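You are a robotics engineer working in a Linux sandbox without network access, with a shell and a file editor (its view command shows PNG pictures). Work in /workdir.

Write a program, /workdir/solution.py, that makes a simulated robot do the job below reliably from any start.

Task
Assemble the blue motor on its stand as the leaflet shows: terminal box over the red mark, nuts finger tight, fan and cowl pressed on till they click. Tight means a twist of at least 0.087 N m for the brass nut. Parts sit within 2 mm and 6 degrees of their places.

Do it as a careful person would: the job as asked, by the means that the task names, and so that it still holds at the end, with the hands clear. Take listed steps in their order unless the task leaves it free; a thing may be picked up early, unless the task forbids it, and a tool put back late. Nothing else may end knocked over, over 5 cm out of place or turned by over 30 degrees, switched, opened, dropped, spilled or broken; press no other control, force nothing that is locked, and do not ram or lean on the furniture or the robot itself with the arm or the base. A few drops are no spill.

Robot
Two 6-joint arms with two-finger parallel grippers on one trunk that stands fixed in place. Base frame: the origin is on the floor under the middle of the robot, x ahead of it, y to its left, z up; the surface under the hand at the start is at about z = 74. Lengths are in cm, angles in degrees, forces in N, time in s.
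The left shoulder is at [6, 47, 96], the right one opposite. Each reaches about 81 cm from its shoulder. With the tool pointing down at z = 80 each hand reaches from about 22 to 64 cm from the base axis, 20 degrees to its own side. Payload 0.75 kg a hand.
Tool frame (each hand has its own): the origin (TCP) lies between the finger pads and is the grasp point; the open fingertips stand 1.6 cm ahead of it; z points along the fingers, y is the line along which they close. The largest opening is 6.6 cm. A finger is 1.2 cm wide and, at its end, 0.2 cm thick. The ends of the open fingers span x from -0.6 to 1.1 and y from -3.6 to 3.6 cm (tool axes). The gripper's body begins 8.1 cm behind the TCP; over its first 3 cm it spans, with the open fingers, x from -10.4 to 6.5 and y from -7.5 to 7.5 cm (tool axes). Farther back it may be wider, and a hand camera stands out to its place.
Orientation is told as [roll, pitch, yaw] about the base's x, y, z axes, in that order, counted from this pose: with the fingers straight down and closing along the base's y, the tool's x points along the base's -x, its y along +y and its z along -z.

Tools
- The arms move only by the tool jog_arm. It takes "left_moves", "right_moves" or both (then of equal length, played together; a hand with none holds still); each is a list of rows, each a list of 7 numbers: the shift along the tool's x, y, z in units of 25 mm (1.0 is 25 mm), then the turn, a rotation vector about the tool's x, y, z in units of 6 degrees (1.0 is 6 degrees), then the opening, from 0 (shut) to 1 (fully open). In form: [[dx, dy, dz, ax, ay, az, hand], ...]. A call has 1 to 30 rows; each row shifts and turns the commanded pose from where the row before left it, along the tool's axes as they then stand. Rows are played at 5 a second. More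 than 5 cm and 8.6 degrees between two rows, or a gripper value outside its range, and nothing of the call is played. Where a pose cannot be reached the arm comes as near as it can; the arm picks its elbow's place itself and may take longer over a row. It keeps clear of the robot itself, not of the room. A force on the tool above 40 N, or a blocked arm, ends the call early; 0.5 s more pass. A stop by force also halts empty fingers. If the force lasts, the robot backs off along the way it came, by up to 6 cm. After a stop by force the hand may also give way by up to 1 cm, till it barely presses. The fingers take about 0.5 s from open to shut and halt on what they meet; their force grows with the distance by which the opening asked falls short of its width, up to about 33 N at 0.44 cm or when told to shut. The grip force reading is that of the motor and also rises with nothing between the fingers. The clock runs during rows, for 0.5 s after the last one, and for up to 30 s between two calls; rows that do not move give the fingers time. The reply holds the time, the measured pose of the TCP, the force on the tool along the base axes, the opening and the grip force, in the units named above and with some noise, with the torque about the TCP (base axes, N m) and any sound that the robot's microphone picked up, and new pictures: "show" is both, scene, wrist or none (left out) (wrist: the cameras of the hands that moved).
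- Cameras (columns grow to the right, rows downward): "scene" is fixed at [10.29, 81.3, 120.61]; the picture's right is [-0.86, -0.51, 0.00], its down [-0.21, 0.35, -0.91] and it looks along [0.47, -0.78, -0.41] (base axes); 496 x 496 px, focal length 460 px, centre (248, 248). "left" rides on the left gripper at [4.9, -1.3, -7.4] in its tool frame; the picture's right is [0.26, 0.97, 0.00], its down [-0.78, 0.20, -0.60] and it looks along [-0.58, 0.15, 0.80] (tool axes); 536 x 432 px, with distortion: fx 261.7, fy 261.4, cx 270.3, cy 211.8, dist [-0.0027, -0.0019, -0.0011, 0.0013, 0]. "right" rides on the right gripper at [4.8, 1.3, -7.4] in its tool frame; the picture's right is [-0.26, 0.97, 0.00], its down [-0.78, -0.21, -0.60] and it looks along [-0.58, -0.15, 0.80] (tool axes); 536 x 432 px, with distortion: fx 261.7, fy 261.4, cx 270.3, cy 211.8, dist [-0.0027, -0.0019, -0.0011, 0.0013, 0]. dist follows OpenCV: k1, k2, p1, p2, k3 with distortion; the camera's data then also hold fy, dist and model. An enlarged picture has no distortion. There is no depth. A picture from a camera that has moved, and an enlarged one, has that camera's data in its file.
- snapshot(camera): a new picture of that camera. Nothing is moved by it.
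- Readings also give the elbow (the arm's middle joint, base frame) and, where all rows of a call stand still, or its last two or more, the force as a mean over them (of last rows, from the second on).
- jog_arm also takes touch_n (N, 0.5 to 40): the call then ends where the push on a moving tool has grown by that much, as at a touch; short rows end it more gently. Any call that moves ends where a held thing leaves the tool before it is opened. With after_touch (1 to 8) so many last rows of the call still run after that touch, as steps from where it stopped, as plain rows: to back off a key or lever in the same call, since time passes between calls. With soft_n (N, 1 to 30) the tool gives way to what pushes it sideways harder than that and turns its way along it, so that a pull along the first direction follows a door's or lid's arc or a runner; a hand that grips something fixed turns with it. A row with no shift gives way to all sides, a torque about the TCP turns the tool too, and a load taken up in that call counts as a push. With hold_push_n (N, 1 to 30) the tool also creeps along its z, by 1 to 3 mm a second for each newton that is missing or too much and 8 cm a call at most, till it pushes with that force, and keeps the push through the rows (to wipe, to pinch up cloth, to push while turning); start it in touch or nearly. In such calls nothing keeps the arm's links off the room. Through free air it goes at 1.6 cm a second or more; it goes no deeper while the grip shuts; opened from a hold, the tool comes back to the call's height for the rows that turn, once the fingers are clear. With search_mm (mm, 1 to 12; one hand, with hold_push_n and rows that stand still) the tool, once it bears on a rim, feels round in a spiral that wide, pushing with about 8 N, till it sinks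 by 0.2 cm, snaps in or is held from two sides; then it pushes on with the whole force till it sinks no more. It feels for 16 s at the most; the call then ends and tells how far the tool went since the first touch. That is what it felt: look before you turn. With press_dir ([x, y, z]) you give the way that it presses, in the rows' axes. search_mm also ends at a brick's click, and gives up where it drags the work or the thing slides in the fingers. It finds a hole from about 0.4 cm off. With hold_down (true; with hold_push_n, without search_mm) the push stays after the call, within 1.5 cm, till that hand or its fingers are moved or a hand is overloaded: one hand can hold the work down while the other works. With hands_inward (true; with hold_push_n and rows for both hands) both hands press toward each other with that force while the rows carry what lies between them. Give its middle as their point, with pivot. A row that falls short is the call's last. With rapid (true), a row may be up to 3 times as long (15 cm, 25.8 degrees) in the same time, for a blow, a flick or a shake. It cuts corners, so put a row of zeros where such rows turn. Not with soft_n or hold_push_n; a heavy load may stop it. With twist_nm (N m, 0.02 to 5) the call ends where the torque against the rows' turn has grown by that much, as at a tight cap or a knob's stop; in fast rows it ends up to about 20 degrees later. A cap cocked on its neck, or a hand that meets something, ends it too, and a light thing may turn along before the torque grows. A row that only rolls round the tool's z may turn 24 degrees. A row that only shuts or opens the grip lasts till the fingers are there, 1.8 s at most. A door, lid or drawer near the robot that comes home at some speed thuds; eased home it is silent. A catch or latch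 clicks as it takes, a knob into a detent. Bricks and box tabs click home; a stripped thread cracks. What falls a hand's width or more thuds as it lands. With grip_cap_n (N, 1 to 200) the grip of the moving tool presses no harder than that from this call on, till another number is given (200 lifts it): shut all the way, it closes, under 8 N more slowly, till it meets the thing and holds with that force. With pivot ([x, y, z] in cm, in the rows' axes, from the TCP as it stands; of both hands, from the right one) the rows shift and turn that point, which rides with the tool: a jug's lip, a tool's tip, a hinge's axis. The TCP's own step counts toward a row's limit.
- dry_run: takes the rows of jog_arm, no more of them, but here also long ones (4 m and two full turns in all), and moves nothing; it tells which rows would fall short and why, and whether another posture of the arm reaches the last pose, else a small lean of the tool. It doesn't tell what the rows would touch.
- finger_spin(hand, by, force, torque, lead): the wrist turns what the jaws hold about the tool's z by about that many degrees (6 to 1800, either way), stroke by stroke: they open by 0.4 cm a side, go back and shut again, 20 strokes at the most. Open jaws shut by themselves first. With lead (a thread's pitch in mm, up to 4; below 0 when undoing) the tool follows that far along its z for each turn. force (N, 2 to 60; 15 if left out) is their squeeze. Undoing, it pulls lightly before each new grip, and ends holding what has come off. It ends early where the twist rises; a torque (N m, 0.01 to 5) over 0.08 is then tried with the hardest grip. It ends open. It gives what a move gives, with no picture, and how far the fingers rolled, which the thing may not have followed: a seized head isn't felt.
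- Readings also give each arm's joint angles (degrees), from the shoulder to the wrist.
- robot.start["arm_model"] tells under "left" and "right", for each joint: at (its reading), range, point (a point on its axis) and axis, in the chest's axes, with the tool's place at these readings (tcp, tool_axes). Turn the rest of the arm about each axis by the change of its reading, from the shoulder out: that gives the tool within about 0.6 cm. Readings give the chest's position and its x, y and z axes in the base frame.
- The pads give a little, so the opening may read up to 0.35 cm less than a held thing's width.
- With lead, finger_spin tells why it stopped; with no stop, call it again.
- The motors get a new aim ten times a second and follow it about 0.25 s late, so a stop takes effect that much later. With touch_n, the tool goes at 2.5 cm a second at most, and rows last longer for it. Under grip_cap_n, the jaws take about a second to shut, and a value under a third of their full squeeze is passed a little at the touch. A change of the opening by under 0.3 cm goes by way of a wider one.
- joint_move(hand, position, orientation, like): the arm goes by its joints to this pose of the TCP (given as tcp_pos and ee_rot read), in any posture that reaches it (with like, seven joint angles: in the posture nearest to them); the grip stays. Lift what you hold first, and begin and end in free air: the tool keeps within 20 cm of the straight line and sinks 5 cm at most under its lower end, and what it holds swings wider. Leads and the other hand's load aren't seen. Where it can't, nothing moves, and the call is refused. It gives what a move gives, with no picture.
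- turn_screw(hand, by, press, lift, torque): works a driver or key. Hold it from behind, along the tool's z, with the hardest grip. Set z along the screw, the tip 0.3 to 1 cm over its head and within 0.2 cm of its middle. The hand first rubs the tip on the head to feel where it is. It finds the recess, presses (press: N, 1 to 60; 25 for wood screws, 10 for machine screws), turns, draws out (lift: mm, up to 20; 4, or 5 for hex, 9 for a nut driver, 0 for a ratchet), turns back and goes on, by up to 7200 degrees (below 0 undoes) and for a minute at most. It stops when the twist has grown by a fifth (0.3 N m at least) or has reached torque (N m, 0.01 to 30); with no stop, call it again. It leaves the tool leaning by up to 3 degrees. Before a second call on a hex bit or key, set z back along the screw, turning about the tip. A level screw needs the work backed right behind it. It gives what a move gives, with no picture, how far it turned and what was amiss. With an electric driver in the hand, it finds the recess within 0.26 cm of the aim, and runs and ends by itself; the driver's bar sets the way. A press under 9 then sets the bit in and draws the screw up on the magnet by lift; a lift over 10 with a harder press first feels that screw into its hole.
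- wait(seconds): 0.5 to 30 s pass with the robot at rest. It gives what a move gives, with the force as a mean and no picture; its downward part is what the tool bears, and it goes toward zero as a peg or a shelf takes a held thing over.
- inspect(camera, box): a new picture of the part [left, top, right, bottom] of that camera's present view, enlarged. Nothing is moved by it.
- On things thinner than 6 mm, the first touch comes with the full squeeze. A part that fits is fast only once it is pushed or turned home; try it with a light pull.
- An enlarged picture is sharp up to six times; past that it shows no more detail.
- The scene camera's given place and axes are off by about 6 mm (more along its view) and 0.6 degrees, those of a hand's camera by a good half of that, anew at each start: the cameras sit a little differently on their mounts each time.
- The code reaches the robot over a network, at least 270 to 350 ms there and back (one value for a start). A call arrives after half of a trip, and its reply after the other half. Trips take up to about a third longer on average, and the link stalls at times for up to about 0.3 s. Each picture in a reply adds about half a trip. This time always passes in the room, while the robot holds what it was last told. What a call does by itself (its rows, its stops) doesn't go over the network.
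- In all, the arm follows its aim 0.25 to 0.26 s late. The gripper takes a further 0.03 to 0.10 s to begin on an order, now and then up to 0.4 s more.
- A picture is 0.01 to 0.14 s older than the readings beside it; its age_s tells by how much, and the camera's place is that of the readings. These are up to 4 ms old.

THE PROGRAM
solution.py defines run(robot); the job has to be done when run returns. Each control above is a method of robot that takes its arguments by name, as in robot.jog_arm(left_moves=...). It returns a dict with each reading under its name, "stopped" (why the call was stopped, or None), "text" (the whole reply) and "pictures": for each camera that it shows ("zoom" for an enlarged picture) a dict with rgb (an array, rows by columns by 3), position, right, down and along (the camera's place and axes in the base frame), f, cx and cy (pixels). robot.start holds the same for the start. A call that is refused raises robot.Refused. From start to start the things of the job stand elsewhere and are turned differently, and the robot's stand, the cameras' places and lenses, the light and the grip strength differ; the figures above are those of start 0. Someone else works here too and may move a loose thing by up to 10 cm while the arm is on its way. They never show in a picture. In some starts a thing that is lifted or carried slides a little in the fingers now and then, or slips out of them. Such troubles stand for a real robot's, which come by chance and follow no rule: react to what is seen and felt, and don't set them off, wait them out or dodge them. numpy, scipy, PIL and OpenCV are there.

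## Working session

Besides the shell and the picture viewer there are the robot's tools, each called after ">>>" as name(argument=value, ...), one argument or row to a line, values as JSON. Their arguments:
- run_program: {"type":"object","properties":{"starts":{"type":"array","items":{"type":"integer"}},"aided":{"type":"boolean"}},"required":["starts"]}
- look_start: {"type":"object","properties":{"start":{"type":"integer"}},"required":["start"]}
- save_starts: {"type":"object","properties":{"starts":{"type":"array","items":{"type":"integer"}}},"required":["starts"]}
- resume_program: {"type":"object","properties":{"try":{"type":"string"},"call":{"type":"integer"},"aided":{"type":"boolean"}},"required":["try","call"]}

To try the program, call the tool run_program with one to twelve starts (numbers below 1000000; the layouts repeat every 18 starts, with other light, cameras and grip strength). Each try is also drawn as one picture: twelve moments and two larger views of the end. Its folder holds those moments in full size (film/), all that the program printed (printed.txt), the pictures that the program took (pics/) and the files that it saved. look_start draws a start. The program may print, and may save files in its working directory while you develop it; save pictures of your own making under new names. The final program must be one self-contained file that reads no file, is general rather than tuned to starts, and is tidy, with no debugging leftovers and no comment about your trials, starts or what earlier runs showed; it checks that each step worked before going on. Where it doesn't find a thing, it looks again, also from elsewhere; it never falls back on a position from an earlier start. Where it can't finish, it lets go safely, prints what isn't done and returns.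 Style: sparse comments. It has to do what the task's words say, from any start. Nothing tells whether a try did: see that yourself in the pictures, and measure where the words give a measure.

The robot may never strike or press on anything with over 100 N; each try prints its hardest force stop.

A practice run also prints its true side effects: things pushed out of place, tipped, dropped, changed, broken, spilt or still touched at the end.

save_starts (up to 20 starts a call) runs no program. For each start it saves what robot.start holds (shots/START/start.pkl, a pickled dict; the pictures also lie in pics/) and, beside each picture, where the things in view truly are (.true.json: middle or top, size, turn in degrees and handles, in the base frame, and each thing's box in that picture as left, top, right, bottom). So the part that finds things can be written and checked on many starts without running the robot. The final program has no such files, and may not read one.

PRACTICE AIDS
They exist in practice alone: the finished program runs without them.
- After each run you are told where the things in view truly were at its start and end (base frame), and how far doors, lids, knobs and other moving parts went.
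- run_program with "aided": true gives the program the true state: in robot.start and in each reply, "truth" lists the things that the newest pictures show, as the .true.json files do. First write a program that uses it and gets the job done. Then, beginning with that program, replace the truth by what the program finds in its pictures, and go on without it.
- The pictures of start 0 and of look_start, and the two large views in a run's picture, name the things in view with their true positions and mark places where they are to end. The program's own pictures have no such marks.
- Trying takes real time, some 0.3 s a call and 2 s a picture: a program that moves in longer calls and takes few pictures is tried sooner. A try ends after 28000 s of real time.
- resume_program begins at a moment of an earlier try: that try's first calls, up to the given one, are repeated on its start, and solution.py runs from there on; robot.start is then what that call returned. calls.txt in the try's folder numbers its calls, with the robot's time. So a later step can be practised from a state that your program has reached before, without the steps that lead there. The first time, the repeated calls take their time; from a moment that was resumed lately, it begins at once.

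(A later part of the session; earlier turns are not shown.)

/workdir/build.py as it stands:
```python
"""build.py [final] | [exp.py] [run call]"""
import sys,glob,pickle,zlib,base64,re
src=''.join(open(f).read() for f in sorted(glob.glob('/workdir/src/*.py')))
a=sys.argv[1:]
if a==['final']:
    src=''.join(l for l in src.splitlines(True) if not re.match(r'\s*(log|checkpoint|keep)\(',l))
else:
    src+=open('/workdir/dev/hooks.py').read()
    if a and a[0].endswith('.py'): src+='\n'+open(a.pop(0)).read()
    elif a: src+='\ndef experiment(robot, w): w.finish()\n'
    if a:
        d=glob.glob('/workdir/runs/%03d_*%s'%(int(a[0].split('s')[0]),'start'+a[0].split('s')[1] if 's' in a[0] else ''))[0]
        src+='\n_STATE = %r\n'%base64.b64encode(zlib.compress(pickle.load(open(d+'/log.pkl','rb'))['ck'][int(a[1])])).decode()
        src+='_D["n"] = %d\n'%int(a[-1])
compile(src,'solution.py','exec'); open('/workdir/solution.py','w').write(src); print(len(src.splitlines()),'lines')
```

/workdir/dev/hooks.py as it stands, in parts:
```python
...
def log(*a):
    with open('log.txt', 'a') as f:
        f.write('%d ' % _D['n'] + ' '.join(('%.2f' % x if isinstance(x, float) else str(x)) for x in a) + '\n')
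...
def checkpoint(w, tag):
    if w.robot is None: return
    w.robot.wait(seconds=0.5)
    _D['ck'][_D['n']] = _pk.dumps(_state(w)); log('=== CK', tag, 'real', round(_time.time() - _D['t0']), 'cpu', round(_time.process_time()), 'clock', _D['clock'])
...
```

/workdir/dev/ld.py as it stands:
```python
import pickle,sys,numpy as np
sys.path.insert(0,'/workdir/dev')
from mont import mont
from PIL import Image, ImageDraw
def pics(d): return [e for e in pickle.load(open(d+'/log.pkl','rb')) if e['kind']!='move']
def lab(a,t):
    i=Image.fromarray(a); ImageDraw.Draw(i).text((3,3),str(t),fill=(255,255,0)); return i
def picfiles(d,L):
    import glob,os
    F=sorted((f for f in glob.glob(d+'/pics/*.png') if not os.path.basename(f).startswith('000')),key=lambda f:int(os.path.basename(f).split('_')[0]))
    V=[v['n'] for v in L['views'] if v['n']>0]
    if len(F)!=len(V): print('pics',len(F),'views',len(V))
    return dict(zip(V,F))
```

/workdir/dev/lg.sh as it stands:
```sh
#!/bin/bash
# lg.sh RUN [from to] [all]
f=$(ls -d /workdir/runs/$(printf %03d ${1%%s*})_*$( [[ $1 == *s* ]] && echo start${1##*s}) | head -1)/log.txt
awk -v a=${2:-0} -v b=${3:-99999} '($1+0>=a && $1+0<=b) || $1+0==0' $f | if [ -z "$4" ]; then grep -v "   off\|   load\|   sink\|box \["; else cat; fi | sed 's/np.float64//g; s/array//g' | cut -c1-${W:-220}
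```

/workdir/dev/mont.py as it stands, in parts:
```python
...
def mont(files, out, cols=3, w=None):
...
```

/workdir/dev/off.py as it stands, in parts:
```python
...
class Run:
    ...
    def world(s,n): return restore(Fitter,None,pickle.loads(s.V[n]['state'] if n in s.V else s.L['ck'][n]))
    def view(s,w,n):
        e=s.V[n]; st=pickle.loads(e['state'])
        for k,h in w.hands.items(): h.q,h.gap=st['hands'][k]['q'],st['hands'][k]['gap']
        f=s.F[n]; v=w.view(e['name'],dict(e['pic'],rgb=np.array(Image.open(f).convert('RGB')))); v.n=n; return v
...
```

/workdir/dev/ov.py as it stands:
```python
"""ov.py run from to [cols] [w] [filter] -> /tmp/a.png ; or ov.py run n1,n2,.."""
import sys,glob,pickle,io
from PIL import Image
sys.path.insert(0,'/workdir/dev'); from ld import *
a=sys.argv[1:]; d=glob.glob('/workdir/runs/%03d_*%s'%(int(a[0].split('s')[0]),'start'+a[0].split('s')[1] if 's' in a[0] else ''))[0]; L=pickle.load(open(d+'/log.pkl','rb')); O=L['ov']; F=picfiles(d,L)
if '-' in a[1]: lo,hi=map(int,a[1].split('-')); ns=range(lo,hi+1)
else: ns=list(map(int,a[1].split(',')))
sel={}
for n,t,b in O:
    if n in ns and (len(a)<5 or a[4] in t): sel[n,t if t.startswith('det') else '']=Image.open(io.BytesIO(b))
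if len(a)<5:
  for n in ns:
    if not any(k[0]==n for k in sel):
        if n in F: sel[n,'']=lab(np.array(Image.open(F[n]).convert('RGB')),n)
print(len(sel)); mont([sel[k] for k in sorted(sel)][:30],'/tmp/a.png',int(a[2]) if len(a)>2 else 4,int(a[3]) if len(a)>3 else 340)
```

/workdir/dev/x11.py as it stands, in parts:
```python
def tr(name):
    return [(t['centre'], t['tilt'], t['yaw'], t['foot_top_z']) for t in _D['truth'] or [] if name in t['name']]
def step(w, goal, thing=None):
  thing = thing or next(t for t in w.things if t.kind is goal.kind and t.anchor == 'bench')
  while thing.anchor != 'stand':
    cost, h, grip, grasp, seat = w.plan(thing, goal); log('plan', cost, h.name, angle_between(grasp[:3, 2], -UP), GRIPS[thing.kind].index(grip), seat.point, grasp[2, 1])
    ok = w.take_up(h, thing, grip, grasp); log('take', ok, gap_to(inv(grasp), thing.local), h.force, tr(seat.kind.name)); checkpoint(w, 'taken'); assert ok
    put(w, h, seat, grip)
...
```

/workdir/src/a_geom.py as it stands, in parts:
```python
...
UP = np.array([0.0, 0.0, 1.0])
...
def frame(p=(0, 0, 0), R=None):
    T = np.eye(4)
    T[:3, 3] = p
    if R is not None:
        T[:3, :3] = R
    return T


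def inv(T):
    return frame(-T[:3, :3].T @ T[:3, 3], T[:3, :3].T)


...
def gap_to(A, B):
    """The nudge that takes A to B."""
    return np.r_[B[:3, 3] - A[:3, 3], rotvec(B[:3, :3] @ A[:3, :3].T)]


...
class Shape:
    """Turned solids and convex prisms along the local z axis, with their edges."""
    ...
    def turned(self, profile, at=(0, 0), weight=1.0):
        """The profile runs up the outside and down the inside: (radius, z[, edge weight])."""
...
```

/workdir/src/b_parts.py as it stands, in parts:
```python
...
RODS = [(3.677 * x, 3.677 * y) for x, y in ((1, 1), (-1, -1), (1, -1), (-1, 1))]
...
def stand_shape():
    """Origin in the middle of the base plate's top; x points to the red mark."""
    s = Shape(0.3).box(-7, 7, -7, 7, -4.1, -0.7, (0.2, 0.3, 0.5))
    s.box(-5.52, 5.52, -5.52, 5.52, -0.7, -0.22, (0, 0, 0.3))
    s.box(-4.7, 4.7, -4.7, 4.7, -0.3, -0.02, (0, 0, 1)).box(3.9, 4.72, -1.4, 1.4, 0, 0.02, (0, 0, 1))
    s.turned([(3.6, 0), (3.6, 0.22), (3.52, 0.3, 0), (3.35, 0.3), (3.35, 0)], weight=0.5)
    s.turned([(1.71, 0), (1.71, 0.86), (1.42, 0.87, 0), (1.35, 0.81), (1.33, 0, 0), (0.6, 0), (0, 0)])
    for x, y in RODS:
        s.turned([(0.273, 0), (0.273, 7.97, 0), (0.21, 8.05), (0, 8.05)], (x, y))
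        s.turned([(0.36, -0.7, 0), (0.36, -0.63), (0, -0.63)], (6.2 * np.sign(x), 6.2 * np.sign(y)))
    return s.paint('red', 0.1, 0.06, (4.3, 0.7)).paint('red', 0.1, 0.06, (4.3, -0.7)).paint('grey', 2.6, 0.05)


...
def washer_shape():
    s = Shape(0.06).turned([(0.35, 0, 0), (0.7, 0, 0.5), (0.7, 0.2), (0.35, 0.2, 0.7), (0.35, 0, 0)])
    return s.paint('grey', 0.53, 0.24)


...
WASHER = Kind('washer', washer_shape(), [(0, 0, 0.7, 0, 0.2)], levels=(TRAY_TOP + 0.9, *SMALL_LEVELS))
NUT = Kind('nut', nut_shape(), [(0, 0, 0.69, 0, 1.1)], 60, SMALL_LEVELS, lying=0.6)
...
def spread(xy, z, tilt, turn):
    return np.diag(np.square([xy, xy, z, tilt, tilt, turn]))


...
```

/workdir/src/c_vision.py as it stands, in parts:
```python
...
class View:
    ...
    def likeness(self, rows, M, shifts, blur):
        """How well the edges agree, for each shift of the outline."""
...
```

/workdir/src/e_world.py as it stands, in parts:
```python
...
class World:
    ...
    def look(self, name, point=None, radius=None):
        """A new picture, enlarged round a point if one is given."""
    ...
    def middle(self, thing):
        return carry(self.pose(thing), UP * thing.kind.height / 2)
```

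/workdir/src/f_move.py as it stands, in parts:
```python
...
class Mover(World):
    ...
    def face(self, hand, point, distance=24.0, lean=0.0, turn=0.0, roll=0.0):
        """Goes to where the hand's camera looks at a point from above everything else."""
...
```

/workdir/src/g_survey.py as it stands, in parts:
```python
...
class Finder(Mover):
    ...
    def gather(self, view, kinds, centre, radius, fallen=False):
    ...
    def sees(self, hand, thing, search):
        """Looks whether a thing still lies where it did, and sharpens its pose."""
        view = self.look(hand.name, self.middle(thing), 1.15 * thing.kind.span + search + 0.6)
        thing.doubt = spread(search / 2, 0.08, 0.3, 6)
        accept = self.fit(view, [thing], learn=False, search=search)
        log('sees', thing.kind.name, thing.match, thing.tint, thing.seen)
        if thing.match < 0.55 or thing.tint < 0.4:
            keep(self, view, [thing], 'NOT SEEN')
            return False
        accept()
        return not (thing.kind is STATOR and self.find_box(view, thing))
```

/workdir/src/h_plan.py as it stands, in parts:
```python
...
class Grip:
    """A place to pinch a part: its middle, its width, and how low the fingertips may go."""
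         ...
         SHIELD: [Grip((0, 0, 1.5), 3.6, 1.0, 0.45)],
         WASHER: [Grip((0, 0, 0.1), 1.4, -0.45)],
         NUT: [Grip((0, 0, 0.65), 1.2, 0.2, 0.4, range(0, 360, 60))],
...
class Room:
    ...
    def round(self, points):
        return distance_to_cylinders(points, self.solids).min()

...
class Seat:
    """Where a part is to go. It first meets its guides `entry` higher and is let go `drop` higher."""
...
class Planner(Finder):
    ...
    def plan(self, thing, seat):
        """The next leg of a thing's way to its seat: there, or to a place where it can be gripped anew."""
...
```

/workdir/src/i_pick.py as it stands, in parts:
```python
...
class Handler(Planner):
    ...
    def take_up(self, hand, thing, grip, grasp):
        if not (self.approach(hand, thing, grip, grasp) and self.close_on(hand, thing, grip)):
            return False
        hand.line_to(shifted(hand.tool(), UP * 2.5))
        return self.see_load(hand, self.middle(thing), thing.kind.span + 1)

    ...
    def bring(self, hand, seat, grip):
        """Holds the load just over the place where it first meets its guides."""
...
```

View /tmp/a.png

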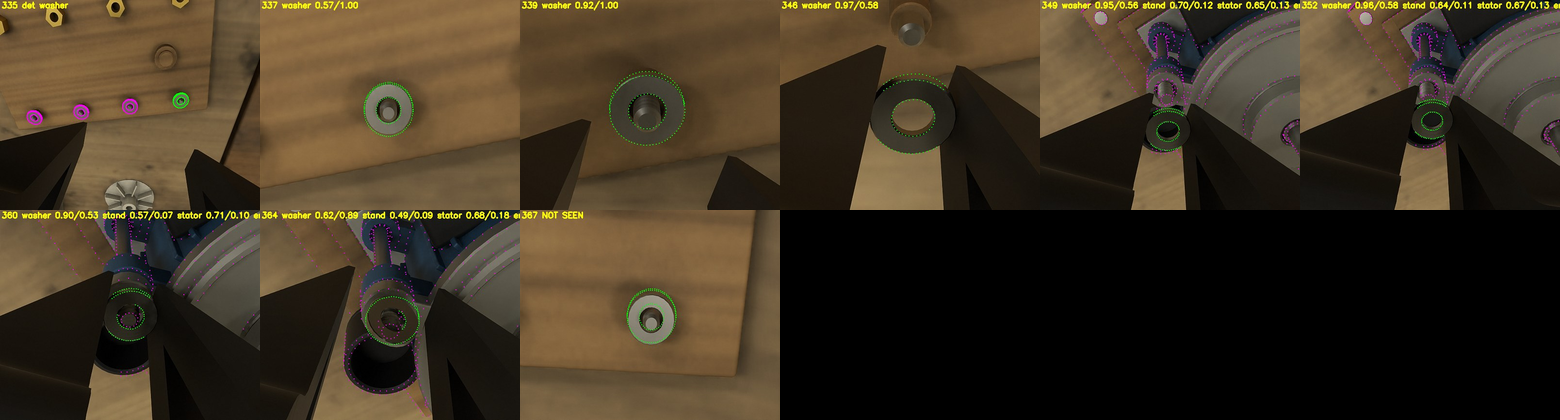

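```bash
cd /workdir && W=330 dev/lg.sh 40 339 364 all | grep -v load; cat dev/meas.py | head -60; cat > dev/raw.py <<'EOF'
"""raw.py run n1,n2 [cols] [w] [crop] -> raw pictures"""
import sys,glob,pickle
sys.path.insert(0,'/workdir/dev'); from ld import *
a=sys.argv[1:]; d=glob.glob('/workdir/runs/%03d_*%s'%(int(a[0].split('s')[0]),'start'+a[0].split('s')[1] if 's' in a[0] else ''))[0]; L=pickle.load(open(d+'/log.pkl','rb')); F=picfiles(d,L)
ims=[]
for n in map(int,a[1].split(',')):
    im=np.array(Image.open(F[n]).convert('RGB')); im=(255*(im/255.)**.7).astype(np.uint8)
    if len(a)>4:
        c=float(a[4]); H,W=im.shape[:2]; im=im[int(H*(1-c)/2):int(H*(1+c)/2),int(W*(1-c)/2):int(W*(1+c)/2)].copy()
    ims.append(lab(im,n))
mont(ims,'/tmp/a.png',int(a[2]) if len(a)>2 else 3,int(a[3]) if len(a)>3 else 450)
EOF
python dev/raw.py 40 337,339,346,352,360,364 3 450 0.6
```

```text
339 sees washer 0.92 0.98 1.00
339   fit left washer 0.92/1.00 d [ 0.14 -0.07 -0.2   0.01  0.1   0.  ]
339    off [-0.03 -0.03 -2.37] [0.18 0.46 0.49] 3.30
340    off [ 0.02  0.01 -0.89] [0.15 0.52 0.51] 2.50
341    off [ 0.05 -0.01 -0.48] [0.13 0.44 0.52] 3.10
342    off [ 0.14  0.02 -0.17] [0.07 0.24 0.52] 2.70
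343    off [0.15 0.01 0.05] [0.05 0.15 0.52] 1.70
344 gap 1.20 for 1.40
346   fit left washer 0.97/0.58 d [ 0.15  0.04  0.05 -0.5  -0.88  0.08]
346 take True [-0.32  0.08 -0.17  0.36 -0.91 -0.51] [-0.3  0.6 -5.3] [([35.7, 45.6, 76.0], 0, -78.0, [75.9, 76.1]), ([36.7, 40.9, 76.0], 0, -78.0, [75.9, 76.1]), ([38.0, 36.2, 78.5], 3, -91.0, [78.4, 78.7]), ([38.6, 31.5, 76.0], 0, -78.0, [75.9, 76.1])]
347 === CK taken real 126 cpu 2 clock 646.60
347 bring 1.40 150
349   fit left washer 0.95/0.56 stand 0.70/0.12 stator 0.65/0.13 end sh 0.69/0.25 rotor 0.72/0.06 d [ 0.03  0.05 -0.01 -0.23 -0.53  0.1 ]
349    off [ 0.03  0.06 -0.98] [0.22 0.54 0.43] 3.00
350    off [-0.01 -0.06 -0.4 ] [-0.07  0.21  0.15] 3.00
351    off [-0.11 -0.05 -0.1 ] [0.01 0.28 0.16] 3.30
352   fit left washer 0.96/0.58 stand 0.64/0.11 stator 0.67/0.13 end sh 0.68/0.21 rotor 0.57/0.05 d [ 0.01 -0.   -0.01 -0.21 -0.15 -0.02]
352    off [-0.05 -0.08 -0.95] [0.31 0.37 0.19] 3.30
353    off [ 0.03 -0.06 -0.27] [0.22 0.43 0.22] 2.60
354    off [ 0.07 -0.04  0.01] [0.07 0.28 0.22] 1.90
355 === CK hover real 138 cpu 3 clock 662.10
355    sink 0.54 [-0.7  1.5  1.9] [-0.02  0.08]
356    sink 0.41 [-0.4 -0.3  2.9] [0.04 0.01]
357    sink 0.10 [ 1.1 -1.   2.3] [ 0.09 -0.06]
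358    sink -0.09 [ 3.6 -3.8  7.1] [ 0.04 -0.03]
358    sink 0.18 [ 3.6 -3.8  7.1] [40.51  9.42]
359    sink 0.14 [ 4.5 -4.8  9.2] [40.52  9.4 ]
360   fit left washer 0.90/0.53 stand 0.57/0.07 stator 0.71/0.10 end sh 0.54/0.07 d [ 0.06 -0.03 -0.1  -0.52 -0.46  0.03]
360 thread True [ 0.1  -0.02  0.39 -5.33 -5.17 -0.09] [([35.7, 45.6, 76.0], 0, -78.0, [75.9, 76.1]), ([36.7, 40.9, 76.0], 0, -78.0, [75.9, 76.1]), ([40.7, 9.4, 86.2], 7, -118.0, [86.0, 86.4]), ([38.6, 31.5, 76.0], 0, -78.0, [75.9, 76.1])]
361 === CK down real 148 cpu 4 clock 670.40
364   fit left washer 0.62/0.89 stand 0.49/0.09 stator 0.68/0.18 end sh 0.70/0.13 d [ 0.2   0.   -0.09  0.91 -3.06  0.01]
364 placed [-0.19 -0.01 -0.1  -0.92  3.05  0.02] [([35.7, 45.6, 76.0], 0, -78.0, [75.9, 76.1]), ([36.7, 40.9, 76.0], 0, -78.0, [75.9, 76.1]), ([40.8, 9.4, 85.9], 63, -134.0, [85.1, 86.8]), ([38.6, 31.5, 76.0], 0, -78.0, [75.9, 76.1])]
  File "solution.py", line 1706, in run
    experiment(r, w)
    ~~~~~~~~~~^^^^^^
  File "solution.py", line 1735, in experiment
    for rod in RODS: step(w, Seat(WASHER, 7.18, .87, .3, rod))
                     ~~~~^^^^^^^^^^^^^^^^^^^^^^^^^^^^^^^^^^^^^
  File "solution.py", line 1721, in step
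    ok = w.take_up(h, thing, grip, grasp); log('take', ok, gap_to(inv(grasp), thing.local), h.force, tr(seat.kind.name)); checkpoint(w, 'taken'); assert ok
                                                                                                                                                         ^^
AssertionError

from ld import *
from lib0 import *
from scipy.optimize import least_squares
np.set_printoptions(precision=2,suppress=True)
P=pics('/workdir/runs/005_start2')
obs=[(0,(230,12),(61.2,18.2,87.5)),(0,(256,395),(61.2,18.2,74)),(1,(232,187),(38.6,44.7,76.1)),(1,(318,334),(34.5,46.2,76.1)),(1,(66,119),(42.5,45.7,76.1)),(6,(241,178),(34.8,6.3,76.1)),(3,(428,74),(42.2,40.9,76.1))]
k0=P[0]['pic']; Rc=np.array([k0['right'],k0['down'],k0['along']]).T
def pr(x,i,X):
    k=P[i]['pic']; d=(np.array(X)-k0['position']-x[:3])@(rv(x[3:])@Rc); return np.array([k['cx'],k['cy']])+k['f']*d[:2]/d[2]
s=least_squares(lambda x:np.r_[np.concatenate([(pr(x,i,X)-uv)/2 for i,uv,X in obs]),x/0.5],np.zeros(6)); x=s.x; print(x,s.fun*2)
C=k0['position']+x[:3]; R=rv(x[3:])@Rc
def ray(i,u,v): k=P[i]['pic']; return R@[(u%496-k['cx'])/k['f'],(v%496-k['cy'])/k['f'],1]
def atz(i,u,v,z): d=ray(i,u,v); return C+d*(z-C[2])/d[2]
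def ht(i,u,v,X): d=ray(i,u,v); t=(np.array(X[:2])-C[:2])@d[:2]/(d[:2]@d[:2]); return round((C+d*t)[2],2)
def wd(i,w,X): return round(w*((np.array(X)-C)@R[:,2])/P[i]['pic']['f'],2)
if __name__=='__main__':
    b=atz(9,1462,868,74); zt=ht(9,1465,803,b); print('block',b,zt,atz(9,1247,948,zt),[atz(9,*p,zt+.1) for p in ((1011,814),(1244,929),(1439,799))])
    c=(atz(9,1011,814,zt+.1)+atz(9,1439,799,zt+.1))/2; print(c)
    zf=ht(9,1226.5,802,c); zp=ht(9,1226.5,795.5,c); print('frame',zf,[atz(9,*p,zf)-c for p in ((1036,810),(1242,908),(1417,794))]); print('plate',zp,[atz(9,*p,zp)-c for p in ((1064,801),(1240,884),(1389,790))])
    for a,t in (((1098,797),(1093,623)),((1237,863),(1239,685)),((1355,789),(1361,615)),((1218,729),(1218,560))):
        X=atz(9,*a,zp); print('rod',X-c,ht(9,*t,X),wd(9,14,X))
    print('ring',wd(9,177,c),ht(9,1227,787,c),'boss',wd(9,84,c),wd(9,68,c),ht(9,1227,774,c),'red',[atz(9,*p,zp)-c for p in ((1281,837),(1324,813),(1338,820),(1296,845))])
    X=[61.2,18.2,82]; print('rotor',[(ht(0,u,v,X)-74,wd(0,w,X)) for u,v,w in ((230,14,26),(234,66,32),(238,127,45),(240,164,45),(241,164,105),(242,175,132),(246,255,130),(248,268,105),(256,395,32))])
    lg=[atz(5,*p,80.6) for p in ((113,530),(351,556),(60,633),(311,663))]; c=np.mean(lg,0); print('stator',c,lg-c,wd(5,272,c),wd(5,245,c),wd(5,52,c),wd(5,25,c),'lug',ht(5,61,656,lg[2]),ht(5,55,802,lg[2]),ht(5,55,824,lg[2]))
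    X=[34.8,6.3,75]; print('shield',[(ht(6,u,v,X)-74,wd(6,w,X)) for u,v,w in ((737,674,147),(737,674,46),(736,700,147),(735,705,310),(735,715,337),(735,728,337))],[atz(6,*p,74.9)-X for p in ((714,598),(527,706),(940,716),(756,834))])
```

View /tmp/a.png

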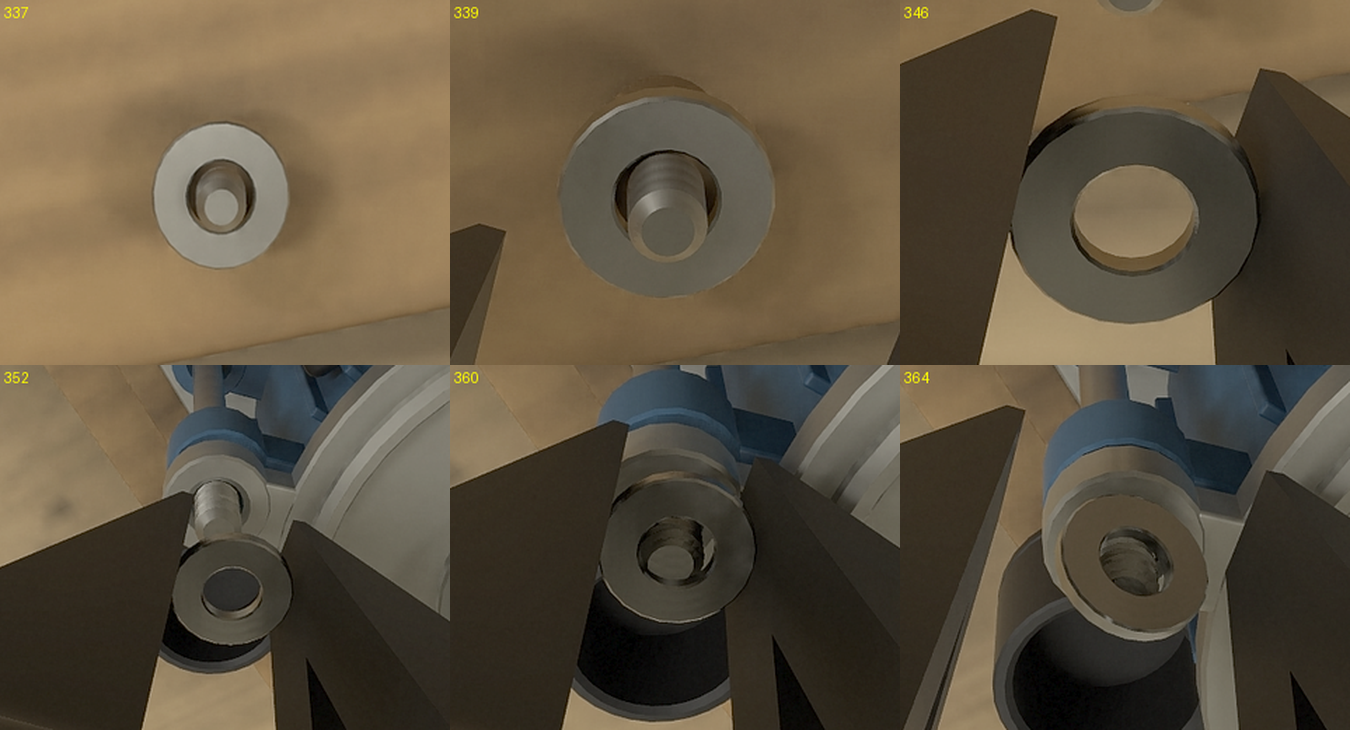

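```bash
cd /workdir && cat > dev/t20.py <<'EOF'
exec(open('/workdir/dev/off.py').read())
R=Run('040_start4')
for n,c in ((337,(37.3,36.4)),(339,(37.3,36.4)),(367,(35.4,45.8))):
    w=R.world(n); v=R.view(w,n); into=inv(v.pose)
    grid=np.array([(x,y,0) for x in np.arange(-.4,.4,.01) for y in np.arange(-.4,.4,.01)])
    best=(0,)
    for r in np.arange(.6,.72,.005):
        rows=Shape(.04).turned([(r,0),(0,0)]).creases; sc=v.likeness(rows,into@frame([*c,76.0]),grid@into[:3,:3].T,.7)
        if sc.max()>best[0]: best=(sc.max(),r,grid[sc.argmax()])
    print(n,best); C=np.r_[c,76.0]+best[2]
    for dz in (0,-.03,-.12,-.15,-.18,-.21):
        rs=np.arange(.28,.75,.005); sc=np.array([v.likeness(Shape(.03).turned([(r,0),(0,0)]).creases,into@frame(C+UP*dz),np.zeros((1,3)),.7)[0] for r in rs])
        print('  ',dz,[(round(float(rs[i]),3),round(float(sc[i]),2)) for i in range(1,len(rs)-1) if sc[i]>max(sc[i-1],sc[i+1],.15)])
EOF
python dev/t20.py; grep -h -i "washer\|nut\|peg" truth_all.txt | head -12; python - <<'EOF'
import json,glob
for f in glob.glob('/workdir/shots/[0-5]/pics/*left*.true.json'):
    for t in json.load(open(f)) if isinstance(json.load(open(f)),list) else json.load(open(f))['things']:
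        if 'washer' in t['name']: print(t); break
EOF
python dev/raw.py 40 346,349 2 700 0.45
```

```text
337 (np.float64(0.9521627613781098), np.float64(0.66), array([-0.03, -0.01,  0.  ]))
   0 [(0.345, 0.97), (0.66, 0.95)]
   -0.03 [(0.345, 0.96), (0.66, 0.95)]
   -0.12 [(0.34, 0.87), (0.67, 0.87)]
   -0.15 [(0.335, 0.82), (0.67, 0.8)]
   -0.18 [(0.335, 0.75), (0.67, 0.72)]
   -0.21 [(0.315, 0.73), (0.675, 0.62)]
339 (np.float64(0.7743548046560683), np.float64(0.67), array([-0.03, -0.09,  0.  ]))
   0 [(0.34, 0.71), (0.675, 0.78), (0.72, 0.16)]
   -0.03 [(0.33, 0.66), (0.675, 0.74)]
   -0.12 [(0.305, 0.45), (0.64, 0.34), (0.68, 0.42), (0.715, 0.3)]
   -0.15 [(0.285, 0.37), (0.315, 0.31), (0.625, 0.32), (0.67, 0.38), (0.735, 0.28)]
   -0.18 [(0.325, 0.26), (0.615, 0.3), (0.66, 0.35), (0.74, 0.25)]
   -0.21 [(0.33, 0.21), (0.605, 0.29), (0.65, 0.33), (0.725, 0.18)]
367 (np.float64(0.9662847371440465), np.float64(0.655), array([-0.02,  0.04,  0.  ]))
   0 [(0.345, 0.98), (0.655, 0.97)]
   -0.03 [(0.345, 0.97), (0.66, 0.96)]
   -0.12 [(0.34, 0.87), (0.665, 0.88)]
   -0.15 [(0.335, 0.82), (0.67, 0.83)]
   -0.18 [(0.33, 0.76), (0.67, 0.75)]
   -0.21 [(0.32, 0.74), (0.67, 0.66)]
   tie rod washer [56.1, 40.8, 76.0] [1.4, 1.4, 0.2] -94.0 0 [75.9, 76.1] 
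   tie rod washer [55.7, 36.0, 76.0] [1.4, 1.4, 0.2] -94.0 0 [75.9, 76.1] 
   tie rod washer [55.4, 31.2, 76.0] [1.4, 1.4, 0.2] -94.0 0 [75.9, 76.1] 
   tie rod washer [55.0, 26.4, 76.0] [1.4, 1.4, 0.2] -94.0 0 [75.9, 76.1] 
   brass nut [48.2, 39.7, 75.5] [1.2, 1.4, 1.1] -107.0 0 [75.0, 76.1] 
   brass nut [46.3, 25.4, 75.5] [1.2, 1.4, 1.1] 108.0 0 [75.0, 76.1] 
   brass nut [47.1, 33.3, 75.5] [1.2, 1.4, 1.1] 111.0 0 [75.0, 76.1] 
   tie rod washer [36.5, 35.5, 76.0] [1.4, 1.4, 0.2] -88.0 0 [75.9, 76.1] 
   tie rod washer [36.7, 30.7, 76.0] [1.4, 1.4, 0.2] -88.0 0 [75.9, 76.1] 
   tie rod washer [36.9, 25.9, 76.0] [1.4, 1.4, 0.2] -88.0 0 [75.9, 76.1] 
   tie rod washer [37.1, 21.1, 76.0] [1.4, 1.4, 0.2] -88.0 0 [75.9, 76.1] 
   brass nut [28.5, 34.2, 75.5] [1.2, 1.4, 1.1] 42.0 0 [75.0, 76.1] 
{'name': 'tie rod washer', 'centre': [40.7, 29.5, 76.0], 'size': [1.4, 1.4, 0.2], 'yaw': -101.0, 'tilt': 0, 'foot_top_z': [75.9, 76.1], 'box': [342, 144, 351, 153]}
{'name': 'tie rod washer', 'centre': [39.1, 33.9, 76.0], 'size': [1.4, 1.4, 0.2], 'yaw': -79.0, 'tilt': 0, 'foot_top_z': [75.9, 76.1], 'box': [344, 114, 354, 124]}
{'name': 'tie rod washer', 'centre': [42.5, 45.7, 76.0], 'size': [1.4, 1.4, 0.2], 'yaw': -94.0, 'tilt': 0, 'foot_top_z': [75.9, 76.1], 'box': [374, 159, 384, 169]}
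{'name': 'tie rod washer', 'centre': [56.1, 40.8, 76.0], 'size': [1.4, 1.4, 0.2], 'yaw': -94.0, 'tilt': 0, 'foot_top_z': [75.9, 76.1], 'box': [302, 216, 310, 223]}
{'name': 'tie rod washer', 'centre': [35.7, 45.6, 76.0], 'size': [1.4, 1.4, 0.2], 'yaw': -78.0, 'tilt': 0, 'foot_top_z': [75.9, 76.1], 'box': [339, 97, 348, 106]}
{'name': 'tie rod washer', 'centre': [36.5, 35.5, 76.0], 'size': [1.4, 1.4, 0.2], 'yaw': -88.0, 'tilt': 0, 'foot_top_z': [75.9, 76.1]}
```

View /tmp/a.png

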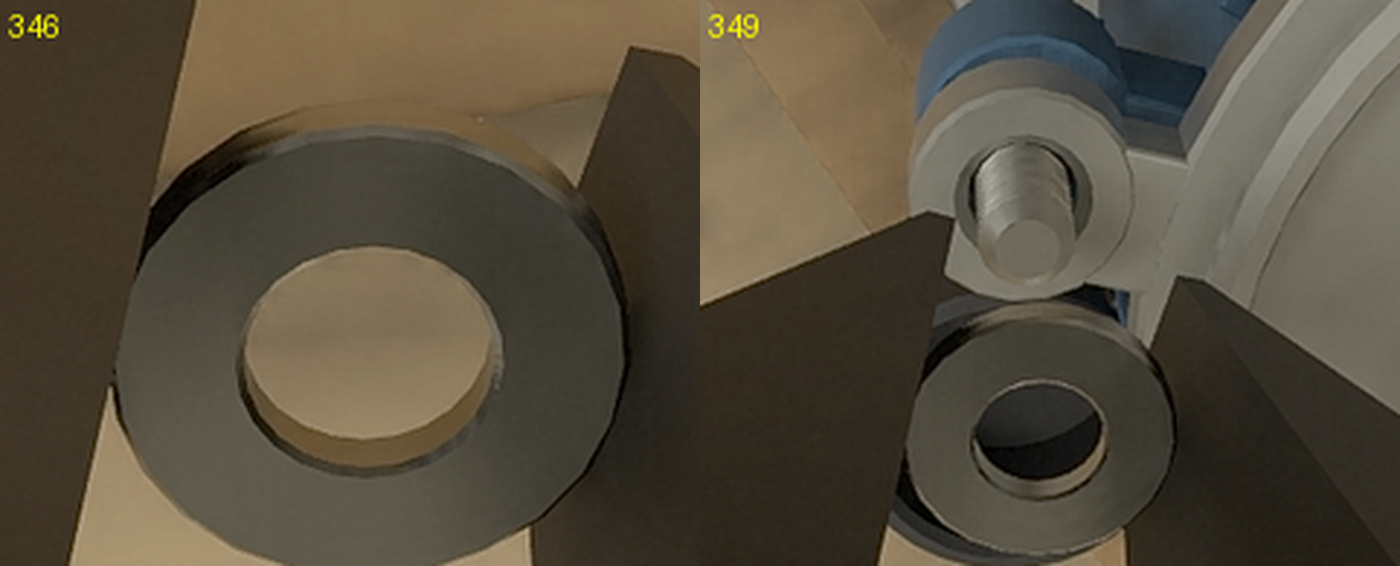

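```bash
cd /workdir && python - <<'EOF'
p='/workdir/src/b_parts.py'; s=open(p).read()
s=s.replace("s = Shape(0.06).turned([(0.35, 0, 0), (0.7, 0, 0.5), (0.7, 0.2), (0.35, 0.2, 0.7), (0.35, 0, 0)])",
"s = Shape(0.08).turned([(0.68, 0.025, 0.3), (0.68, 0.175, 0.5), (0.655, 0.2), (0.345, 0.2), (0.32, 0.175, 0),\n                            (0.32, 0.025, 0.4)])")
s=s.replace("(0.273, 7.97, 0), (0.21, 8.05)","(0.273, 7.93, 0), (0.16, 8.05)")
open(p,'w').write(s)
p='/workdir/src/g_survey.py'; s=open(p).read()
s=s.replace("spread(search / 2, 0.08, 0.3, 6)","spread(search / 2, min(0.08, 0.025 * thing.kind.span), 0.3, 6)")
open(p,'w').write(s)
p='/workdir/src/h_plan.py'; s=open(p).read()
s=s.replace("Grip((0, 0, 0.1), 1.4, -0.45)","Grip((0, 0, 0.1), 1.36, -0.45)")
open(p,'w').write(s)
p='/workdir/dev/steps.py'; s=open(p).read()
s=s.replace("if name in t['name']]","if name in t['name'] and (t['centre'][2] > 76.2 or name not in ('washer', 'nut'))]")
open(p,'w').write(s)
EOF
cat dev/steps.py > dev/x11.py; cat >> dev/x11.py <<'EOF'
def experiment(robot, w):
    h = w.hands['left']; spot = np.mean([w.middle(t) for t in w.things if t.kind is WASHER], 0)
    w.face(h, spot, 24, 5); w.gather(w.look('left', spot, 10), [WASHER], spot, 12)
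    for rod in RODS: step(w, Seat(WASHER, 7.18, .87, .3, rod))
    seat = Seat(NUT, 7.38, .67, .3, RODS[0]); thing = next(t for t in w.things if t.kind is NUT)
    cost, h, grip, grasp, seat = w.plan(thing, seat)
    ok = w.take_up(h, thing, grip, grasp); log('take', ok, gap_to(inv(grasp), thing.local), tr('nut')); assert ok
    turn = w.bring(h, seat, grip); checkpoint(w, 'hover')
EOF
python build.py dev/x11.py 39 331
```

```text
1743 lines
```

>>> resume_program(
  try="039_start4",
  call=331,
  aided=true,
)

```text
start 4: the program ran to its end; ended at 887 s after 155 calls; force stops 0; side effects: mo nut is still touched; picture: runs/041_start4/film.png
truly, at the start (base frame, cm): rotor middle [45.7, 30.3, 80.7], turned -137.0 degrees; spacer ring middle [32.2, 43.7, 75.9], turned -78.0 degrees; ball bearing middle [33.0, 37.7, 75.4], turned -78.0 degrees; ball bearing middle [34.2, 31.8, 75.4], turned -78.0 degrees; stator middle [45.7, -6.6, 77.3], turned 56.0 degrees; end shield middle [28.5, 10.2, 75.1], turned -34.0 degrees; run capacitor middle [28.4, -4.9, 76.6], turned 180.0 degrees; tie rod washer middle [35.7, 45.6, 76.0], turned -78.0 degrees; tie rod washer middle [36.7, 40.9, 76.0], turned -78.0 degrees; tie rod washer middle [37.6, 36.2, 76.0], turned -78.0 degrees; tie rod washer middle [38.6, 31.5, 76.0], turned -78.0 degrees; cooling fan middle [51.1, 41.8, 75.0], turned -102.0 degrees; fan cowl middle [54.4, -25.3, 76.1], turned -66.0 degrees; brass nut middle [27.9, 44.0, 75.5], turned -78.0 degrees; brass nut middle [28.8, 39.3, 75.5], turned -61.0 degrees; brass nut middle [29.8, 34.6, 75.5], turned -44.0 degrees
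truly, at the end (base frame, cm): rotor middle [44.6, 12.9, 81.5], turned -151.0 degrees; stator middle [43.7, 11.5, 81.4], turned -91.0 degrees; end shield middle [44.5, 12.9, 85.4], turned 0.0 degrees; run capacitor middle [28.4, -4.9, 76.6], turned 180.0 degrees; tie rod washer middle [40.8, 9.2, 85.4], turned -110.0 degrees; cooling fan middle [51.1, 41.8, 75.0], turned -102.0 degrees; fan cowl middle [54.4, -25.3, 76.1], turned -66.0 degrees; brass nut middle [27.9, 44.0, 75.5], turned -78.0 degrees; brass nut middle [28.9, 39.3, 75.5], turned -61.0 degrees; brass nut middle [29.9, 34.6, 75.5], turned -44.0 degrees; brass nut middle [40.9, 9.3, 86.8], turned -45.0 degrees; motor flange middle [44.6, 13.0, 81.8], turned -90.0 degrees; rotor block middle [53.6, 28.0, 76.6], turned -90.0 degrees; new brush unit middle [31.5, -43.8, 75.6], turned -82.0 degrees; new brush unit middle [31.5, -48.2, 75.6], turned -90.0 degrees; spares tray middle [31.6, -46.0, 74.4], turned -86.0 degrees
```

```bash
cd /workdir && W=170 dev/lg.sh 41 | grep -v "sees\|plan\|bring"; python dev/ov.py 41 332-500 6 260 washer
```

```text
335   detect washer [([35.3, 45.8, 75.9], 0.97), ([36.3, 41.1, 75.9], 0.97), ([37.2, 36.4, 75.9], 0.96), ([38.1, 31.8, 75.9], 0.93)] 0.2s
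337   fit left washer 0.95/1.00 d [ 0.11 -0.08 -0.   -0.    0.01  0.  ]
339   fit left washer 0.89/1.00 d [ 0.03 -0.08  0.    0.   -0.03 -0.01]
343 gap 1.18 for 1.36
345   fit left washer 0.93/0.64 d [ 0.02  0.01  0.    1.02 -0.63  0.03]
345 take True [-0.17  0.02 -0.1  -1.1  -0.25  0.05] [-1.1  0.3 -5.7] [([37.9, 36.2, 78.5], 3, -79.0, [78.4, 78.7])]
346 === CK taken real 17 cpu 2 clock 644.90
348   fit left washer 0.92/0.62 stand 0.64/0.12 stator 0.69/0.14 end sh 0.65/0.25 rotor 0.72/0.06 d [ 0.04  0.05 -0.01 -0.04 -0.61  0.11]
352   fit left washer 0.95/0.62 stand 0.68/0.10 stator 0.68/0.14 end sh 0.69/0.21 rotor 0.68/0.05 d [ 0.01  0.01 -0.01 -0.02 -0.42  0.01]
355 === CK hover real 30 cpu 3 clock 661.50
360   fit left washer 0.95/0.53 stand 0.52/0.07 stator 0.72/0.11 end sh 0.54/0.07 d [ 0.   -0.   -0.    0.18 -0.23  0.01]
360 thread True [-0.04  0.02  0.37 -0.34 -1.38 -0.34] [([40.8, 9.3, 85.8], 2, -110.0, [85.6, 85.9])]
361 === CK down real 43 cpu 4 clock 670.40
364   fit left washer 0.93/0.90 stand 0.66/0.08 stator 0.64/0.19 end sh 0.68/0.15 d [-0.04  0.04  0.08 -1.11 -0.49 -0.02]
364 placed [ 0.05 -0.04  0.08  1.11  0.49 -0.  ] [([40.8, 9.3, 85.4], 0, -112.0, [85.3, 85.5])]
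365 === CK placed real 51 cpu 4 clock 676.30
367   fit left washer 0.94/1.00 d [ 0.16  0.02 -0.   -0.01  0.02  0.  ]
370   fit left washer 0.86/1.00 d [ 0.07 -0.06  0.    0.02 -0.05  0.01]
374 gap 1.20 for 1.36
376   fit left washer 0.94/0.66 d [ 0.02  0.02 -0.    1.78 -0.63  0.03]
376 take True [-0.01  0.02 -0.08 -1.94 -0.83  0.06] [ 0.6 -0.4 -5.5] [([36.2, 45.6, 78.7], 5, -78.0, [78.5, 78.9]), ([40.8, 9.3, 85.4], 0, -112.0, [85.3, 85.5])]
377 === CK taken real 62 cpu 5 clock 698.40
379   fit left washer 0.92/0.61 stand 0.66/0.11 stator 0.69/0.10 end sh 0.66/0.24 d [-0.07  0.   -0.03  0.74 -0.1  -0.01]
382   fit left washer 0.92/0.63 stand 0.74/0.09 stator 0.65/0.10 end sh 0.70/0.23 d [-0.   -0.    0.01  0.33 -0.42  0.  ]
390 === CK hover real 77 cpu 6 clock 722.60
396   fit left washer 0.94/0.52 stand 0.64/0.10 stator 0.67/0.08 end sh 0.56/0.07 d [ 0.    0.   -0.    0.6  -0.01  0.  ]
396 thread True [-0.07  0.03  0.39  0.05 -1.33 -1.08] [([48.2, 16.7, 85.8], 3, -108.0, [85.7, 86.0]), ([40.8, 9.3, 85.4], 0, -112.0, [85.3, 85.5])]
397 === CK down real 89 cpu 7 clock 732.80
400   fit left washer 0.89/0.79 stand 0.51/0.10 stator 0.49/0.11 end sh 0.47/0.10 d [-0.04  0.01 -0.07 -0.67  0.17  0.01]
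400 placed [ 0.05 -0.02 -0.07  0.67 -0.17 -0.  ] [([48.3, 16.7, 85.4], 0, -109.0, [85.3, 85.5]), ([40.8, 9.2, 85.4], 0, -110.0, [85.3, 85.5])]
401 === CK placed real 96 cpu 7 clock 738.60
405   fit left washer 0.96/1.00 d [ 0.21 -0.06 -0.   -0.    0.01  0.01]
407   fit left washer 0.87/1.00 d [ 0.07 -0.07  0.01  0.01 -0.07 -0.02]
412 gap 1.18 for 1.36
414   fit left washer 0.99/0.65 d [ 0.01  0.02 -0.    0.91 -0.78  0.02]
414 take True [-0.06  0.02 -0.06 -1.26 -0.25  0.27] [ 0.7  0.6 -5.5] [([48.3, 16.7, 85.4], 0, -109.0, [85.3, 85.5]), ([37.0, 40.9, 78.7], 3, -78.0, [78.5, 78.8]), ([40.8,
415 === CK taken real 112 cpu 8 clock 762.50
417   fit left washer 0.92/0.62 stand 0.81/0.20 stator 0.72/0.16 end sh 0.40/0.18 d [ 0.02  0.03 -0.02  0.11 -0.52  0.07]
421   fit left washer 0.94/0.62 stand 0.87/0.18 stator 0.72/0.15 end sh 0.47/0.14 d [ 0.   -0.   -0.    0.07 -0.36  0.01]
424 === CK hover real 127 cpu 9 clock 779.40
429   fit left washer 0.91/0.48 stand 0.80/0.11 stator 0.69/0.11 end sh 0.66/0.04 d [ 0.    0.   -0.    0.53  0.26 -0.01]
429 thread True [ 0.04  0.02  0.3   0.47 -0.39 -0.19] [([48.3, 16.7, 85.4], 0, -109.0, [85.3, 85.5]), ([40.9, 16.7, 85.8], 2, -109.0, [85.6, 85.9]), ([40.8, 9.2, 85.4], 0
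430 === CK down real 138 cpu 10 clock 788.10
433   fit left washer 0.89/0.88 stand 0.72/0.10 stator 0.63/0.13 end sh 0.59/0.10 d [-0.03  0.08  0.07 -0.05  0.4  -0.03]
433 placed [ 0.03 -0.08  0.07  0.05 -0.4  -0.  ] [([48.3, 16.7, 85.4], 0, -109.0, [85.3, 85.5]), ([40.9, 16.7, 85.4], 0, -109.0, [85.3, 85.5]), ([40.8, 9.2, 85.4], 0, -11
434 === CK placed real 145 cpu 10 clock 794.20
436   fit left washer 0.94/1.00 d [ 0.16 -0.08 -0.    0.01  0.03 -0.  ]
439   fit left washer 0.89/1.00 d [ 0.05 -0.11  0.   -0.02 -0.    0.  ]
443 gap 1.23 for 1.36
445   fit left washer 0.92/0.67 d [ 0.04 -0.02 -0.02  1.12 -0.64  0.01]
445 take True [ 0.    0.   -0.02 -1.38  0.44 -0.01] [-0.7 -0.1 -5.4] [([48.3, 16.7, 85.4], 0, -109.0, [85.3, 85.5]), ([40.9, 16.7, 85.4], 0, -109.0, [85.3, 85.5]), ([40.8
446 === CK taken real 161 cpu 11 clock 814.40
448   fit left washer 0.95/0.64 stand 0.30/0.05 stator 0.61/0.09 end sh 0.59/0.22 d [ 0.03  0.06 -0.04  0.72  0.04  0.16]
450   fit left washer 0.92/0.66 stator 0.69/0.09 end sh 0.55/0.20 d [ 0.01 -0.01 -0.01  0.2  -0.36  0.07]
454 === CK hover real 175 cpu 13 clock 830.20
460   fit left washer 0.84/0.49 stand 0.41/0.03 stator 0.63/0.05 end sh 0.53/0.10 d [ 0.02  0.   -0.01  0.29 -0.04  0.01]
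460 thread True [ 0.05  0.03  0.31  0.44 -0.17 -0.25] [([48.3, 16.7, 85.4], 0, -109.0, [85.3, 85.5]), ([40.9, 16.7, 85.4], 0, -109.0, [85.3, 85.5]), ([40.8, 9.2, 85.4], 0
461 === CK down real 192 cpu 13 clock 840.30
464   fit left washer 0.89/0.87 stand 0.41/0.04 stator 0.61/0.06 end sh 0.55/0.14 d [ 0.05  0.05 -0.02 -0.31  0.33 -0.  ]
464 placed [-0.05 -0.05 -0.02  0.31 -0.33 -0.  ] [([48.3, 16.7, 85.4], 0, -109.0, [85.3, 85.5]), ([40.9, 16.7, 85.4], 0, -109.0, [85.3, 85.5]), ([40.8, 9.2, 85.4], 0, -11
465 === CK placed real 197 cpu 13 clock 846.30
467   fit left nut 0.94/1.00 d [ 0.26 -0.22  0.01 -0.07 -0.01 -1.66]
469   fit left nut 0.94/1.00 d [ 0.03 -0.12  0.   -0.11 -0.08 -0.16]
473 gap 1.27 for 1.20
475   fit left nut 0.98/0.71 d [ 0.04 -0.03  0.02 -0.3  -0.23  0.35]
475 take True [-0.07 -0.   -0.    0.13 -0.08 -0.59] [([31.2, 29.7, 78.2], 1, -27.0, [77.6, 78.7])]
479   fit left nut 0.86/0.70 stand 0.50/0.12 stator 0.71/0.12 end sh 0.49/0.23 rotor 0.69/0.06 washer 0.76/0.84 d [ 0.05  0.1  -0.01 -0.02  0.1   0.05]
483   fit left nut 0.89/0.70 stand 0.54/0.10 stator 0.72/0.13 end sh 0.56/0.20 rotor 0.77/0.05 washer 0.84/0.64 d [ 0.    0.    0.01 -0.19 -0.24 -0.03]
486 === CK hover real 229 cpu 16 clock 886.50
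486 END real 229 cpu 16 clock 886.50
31
```

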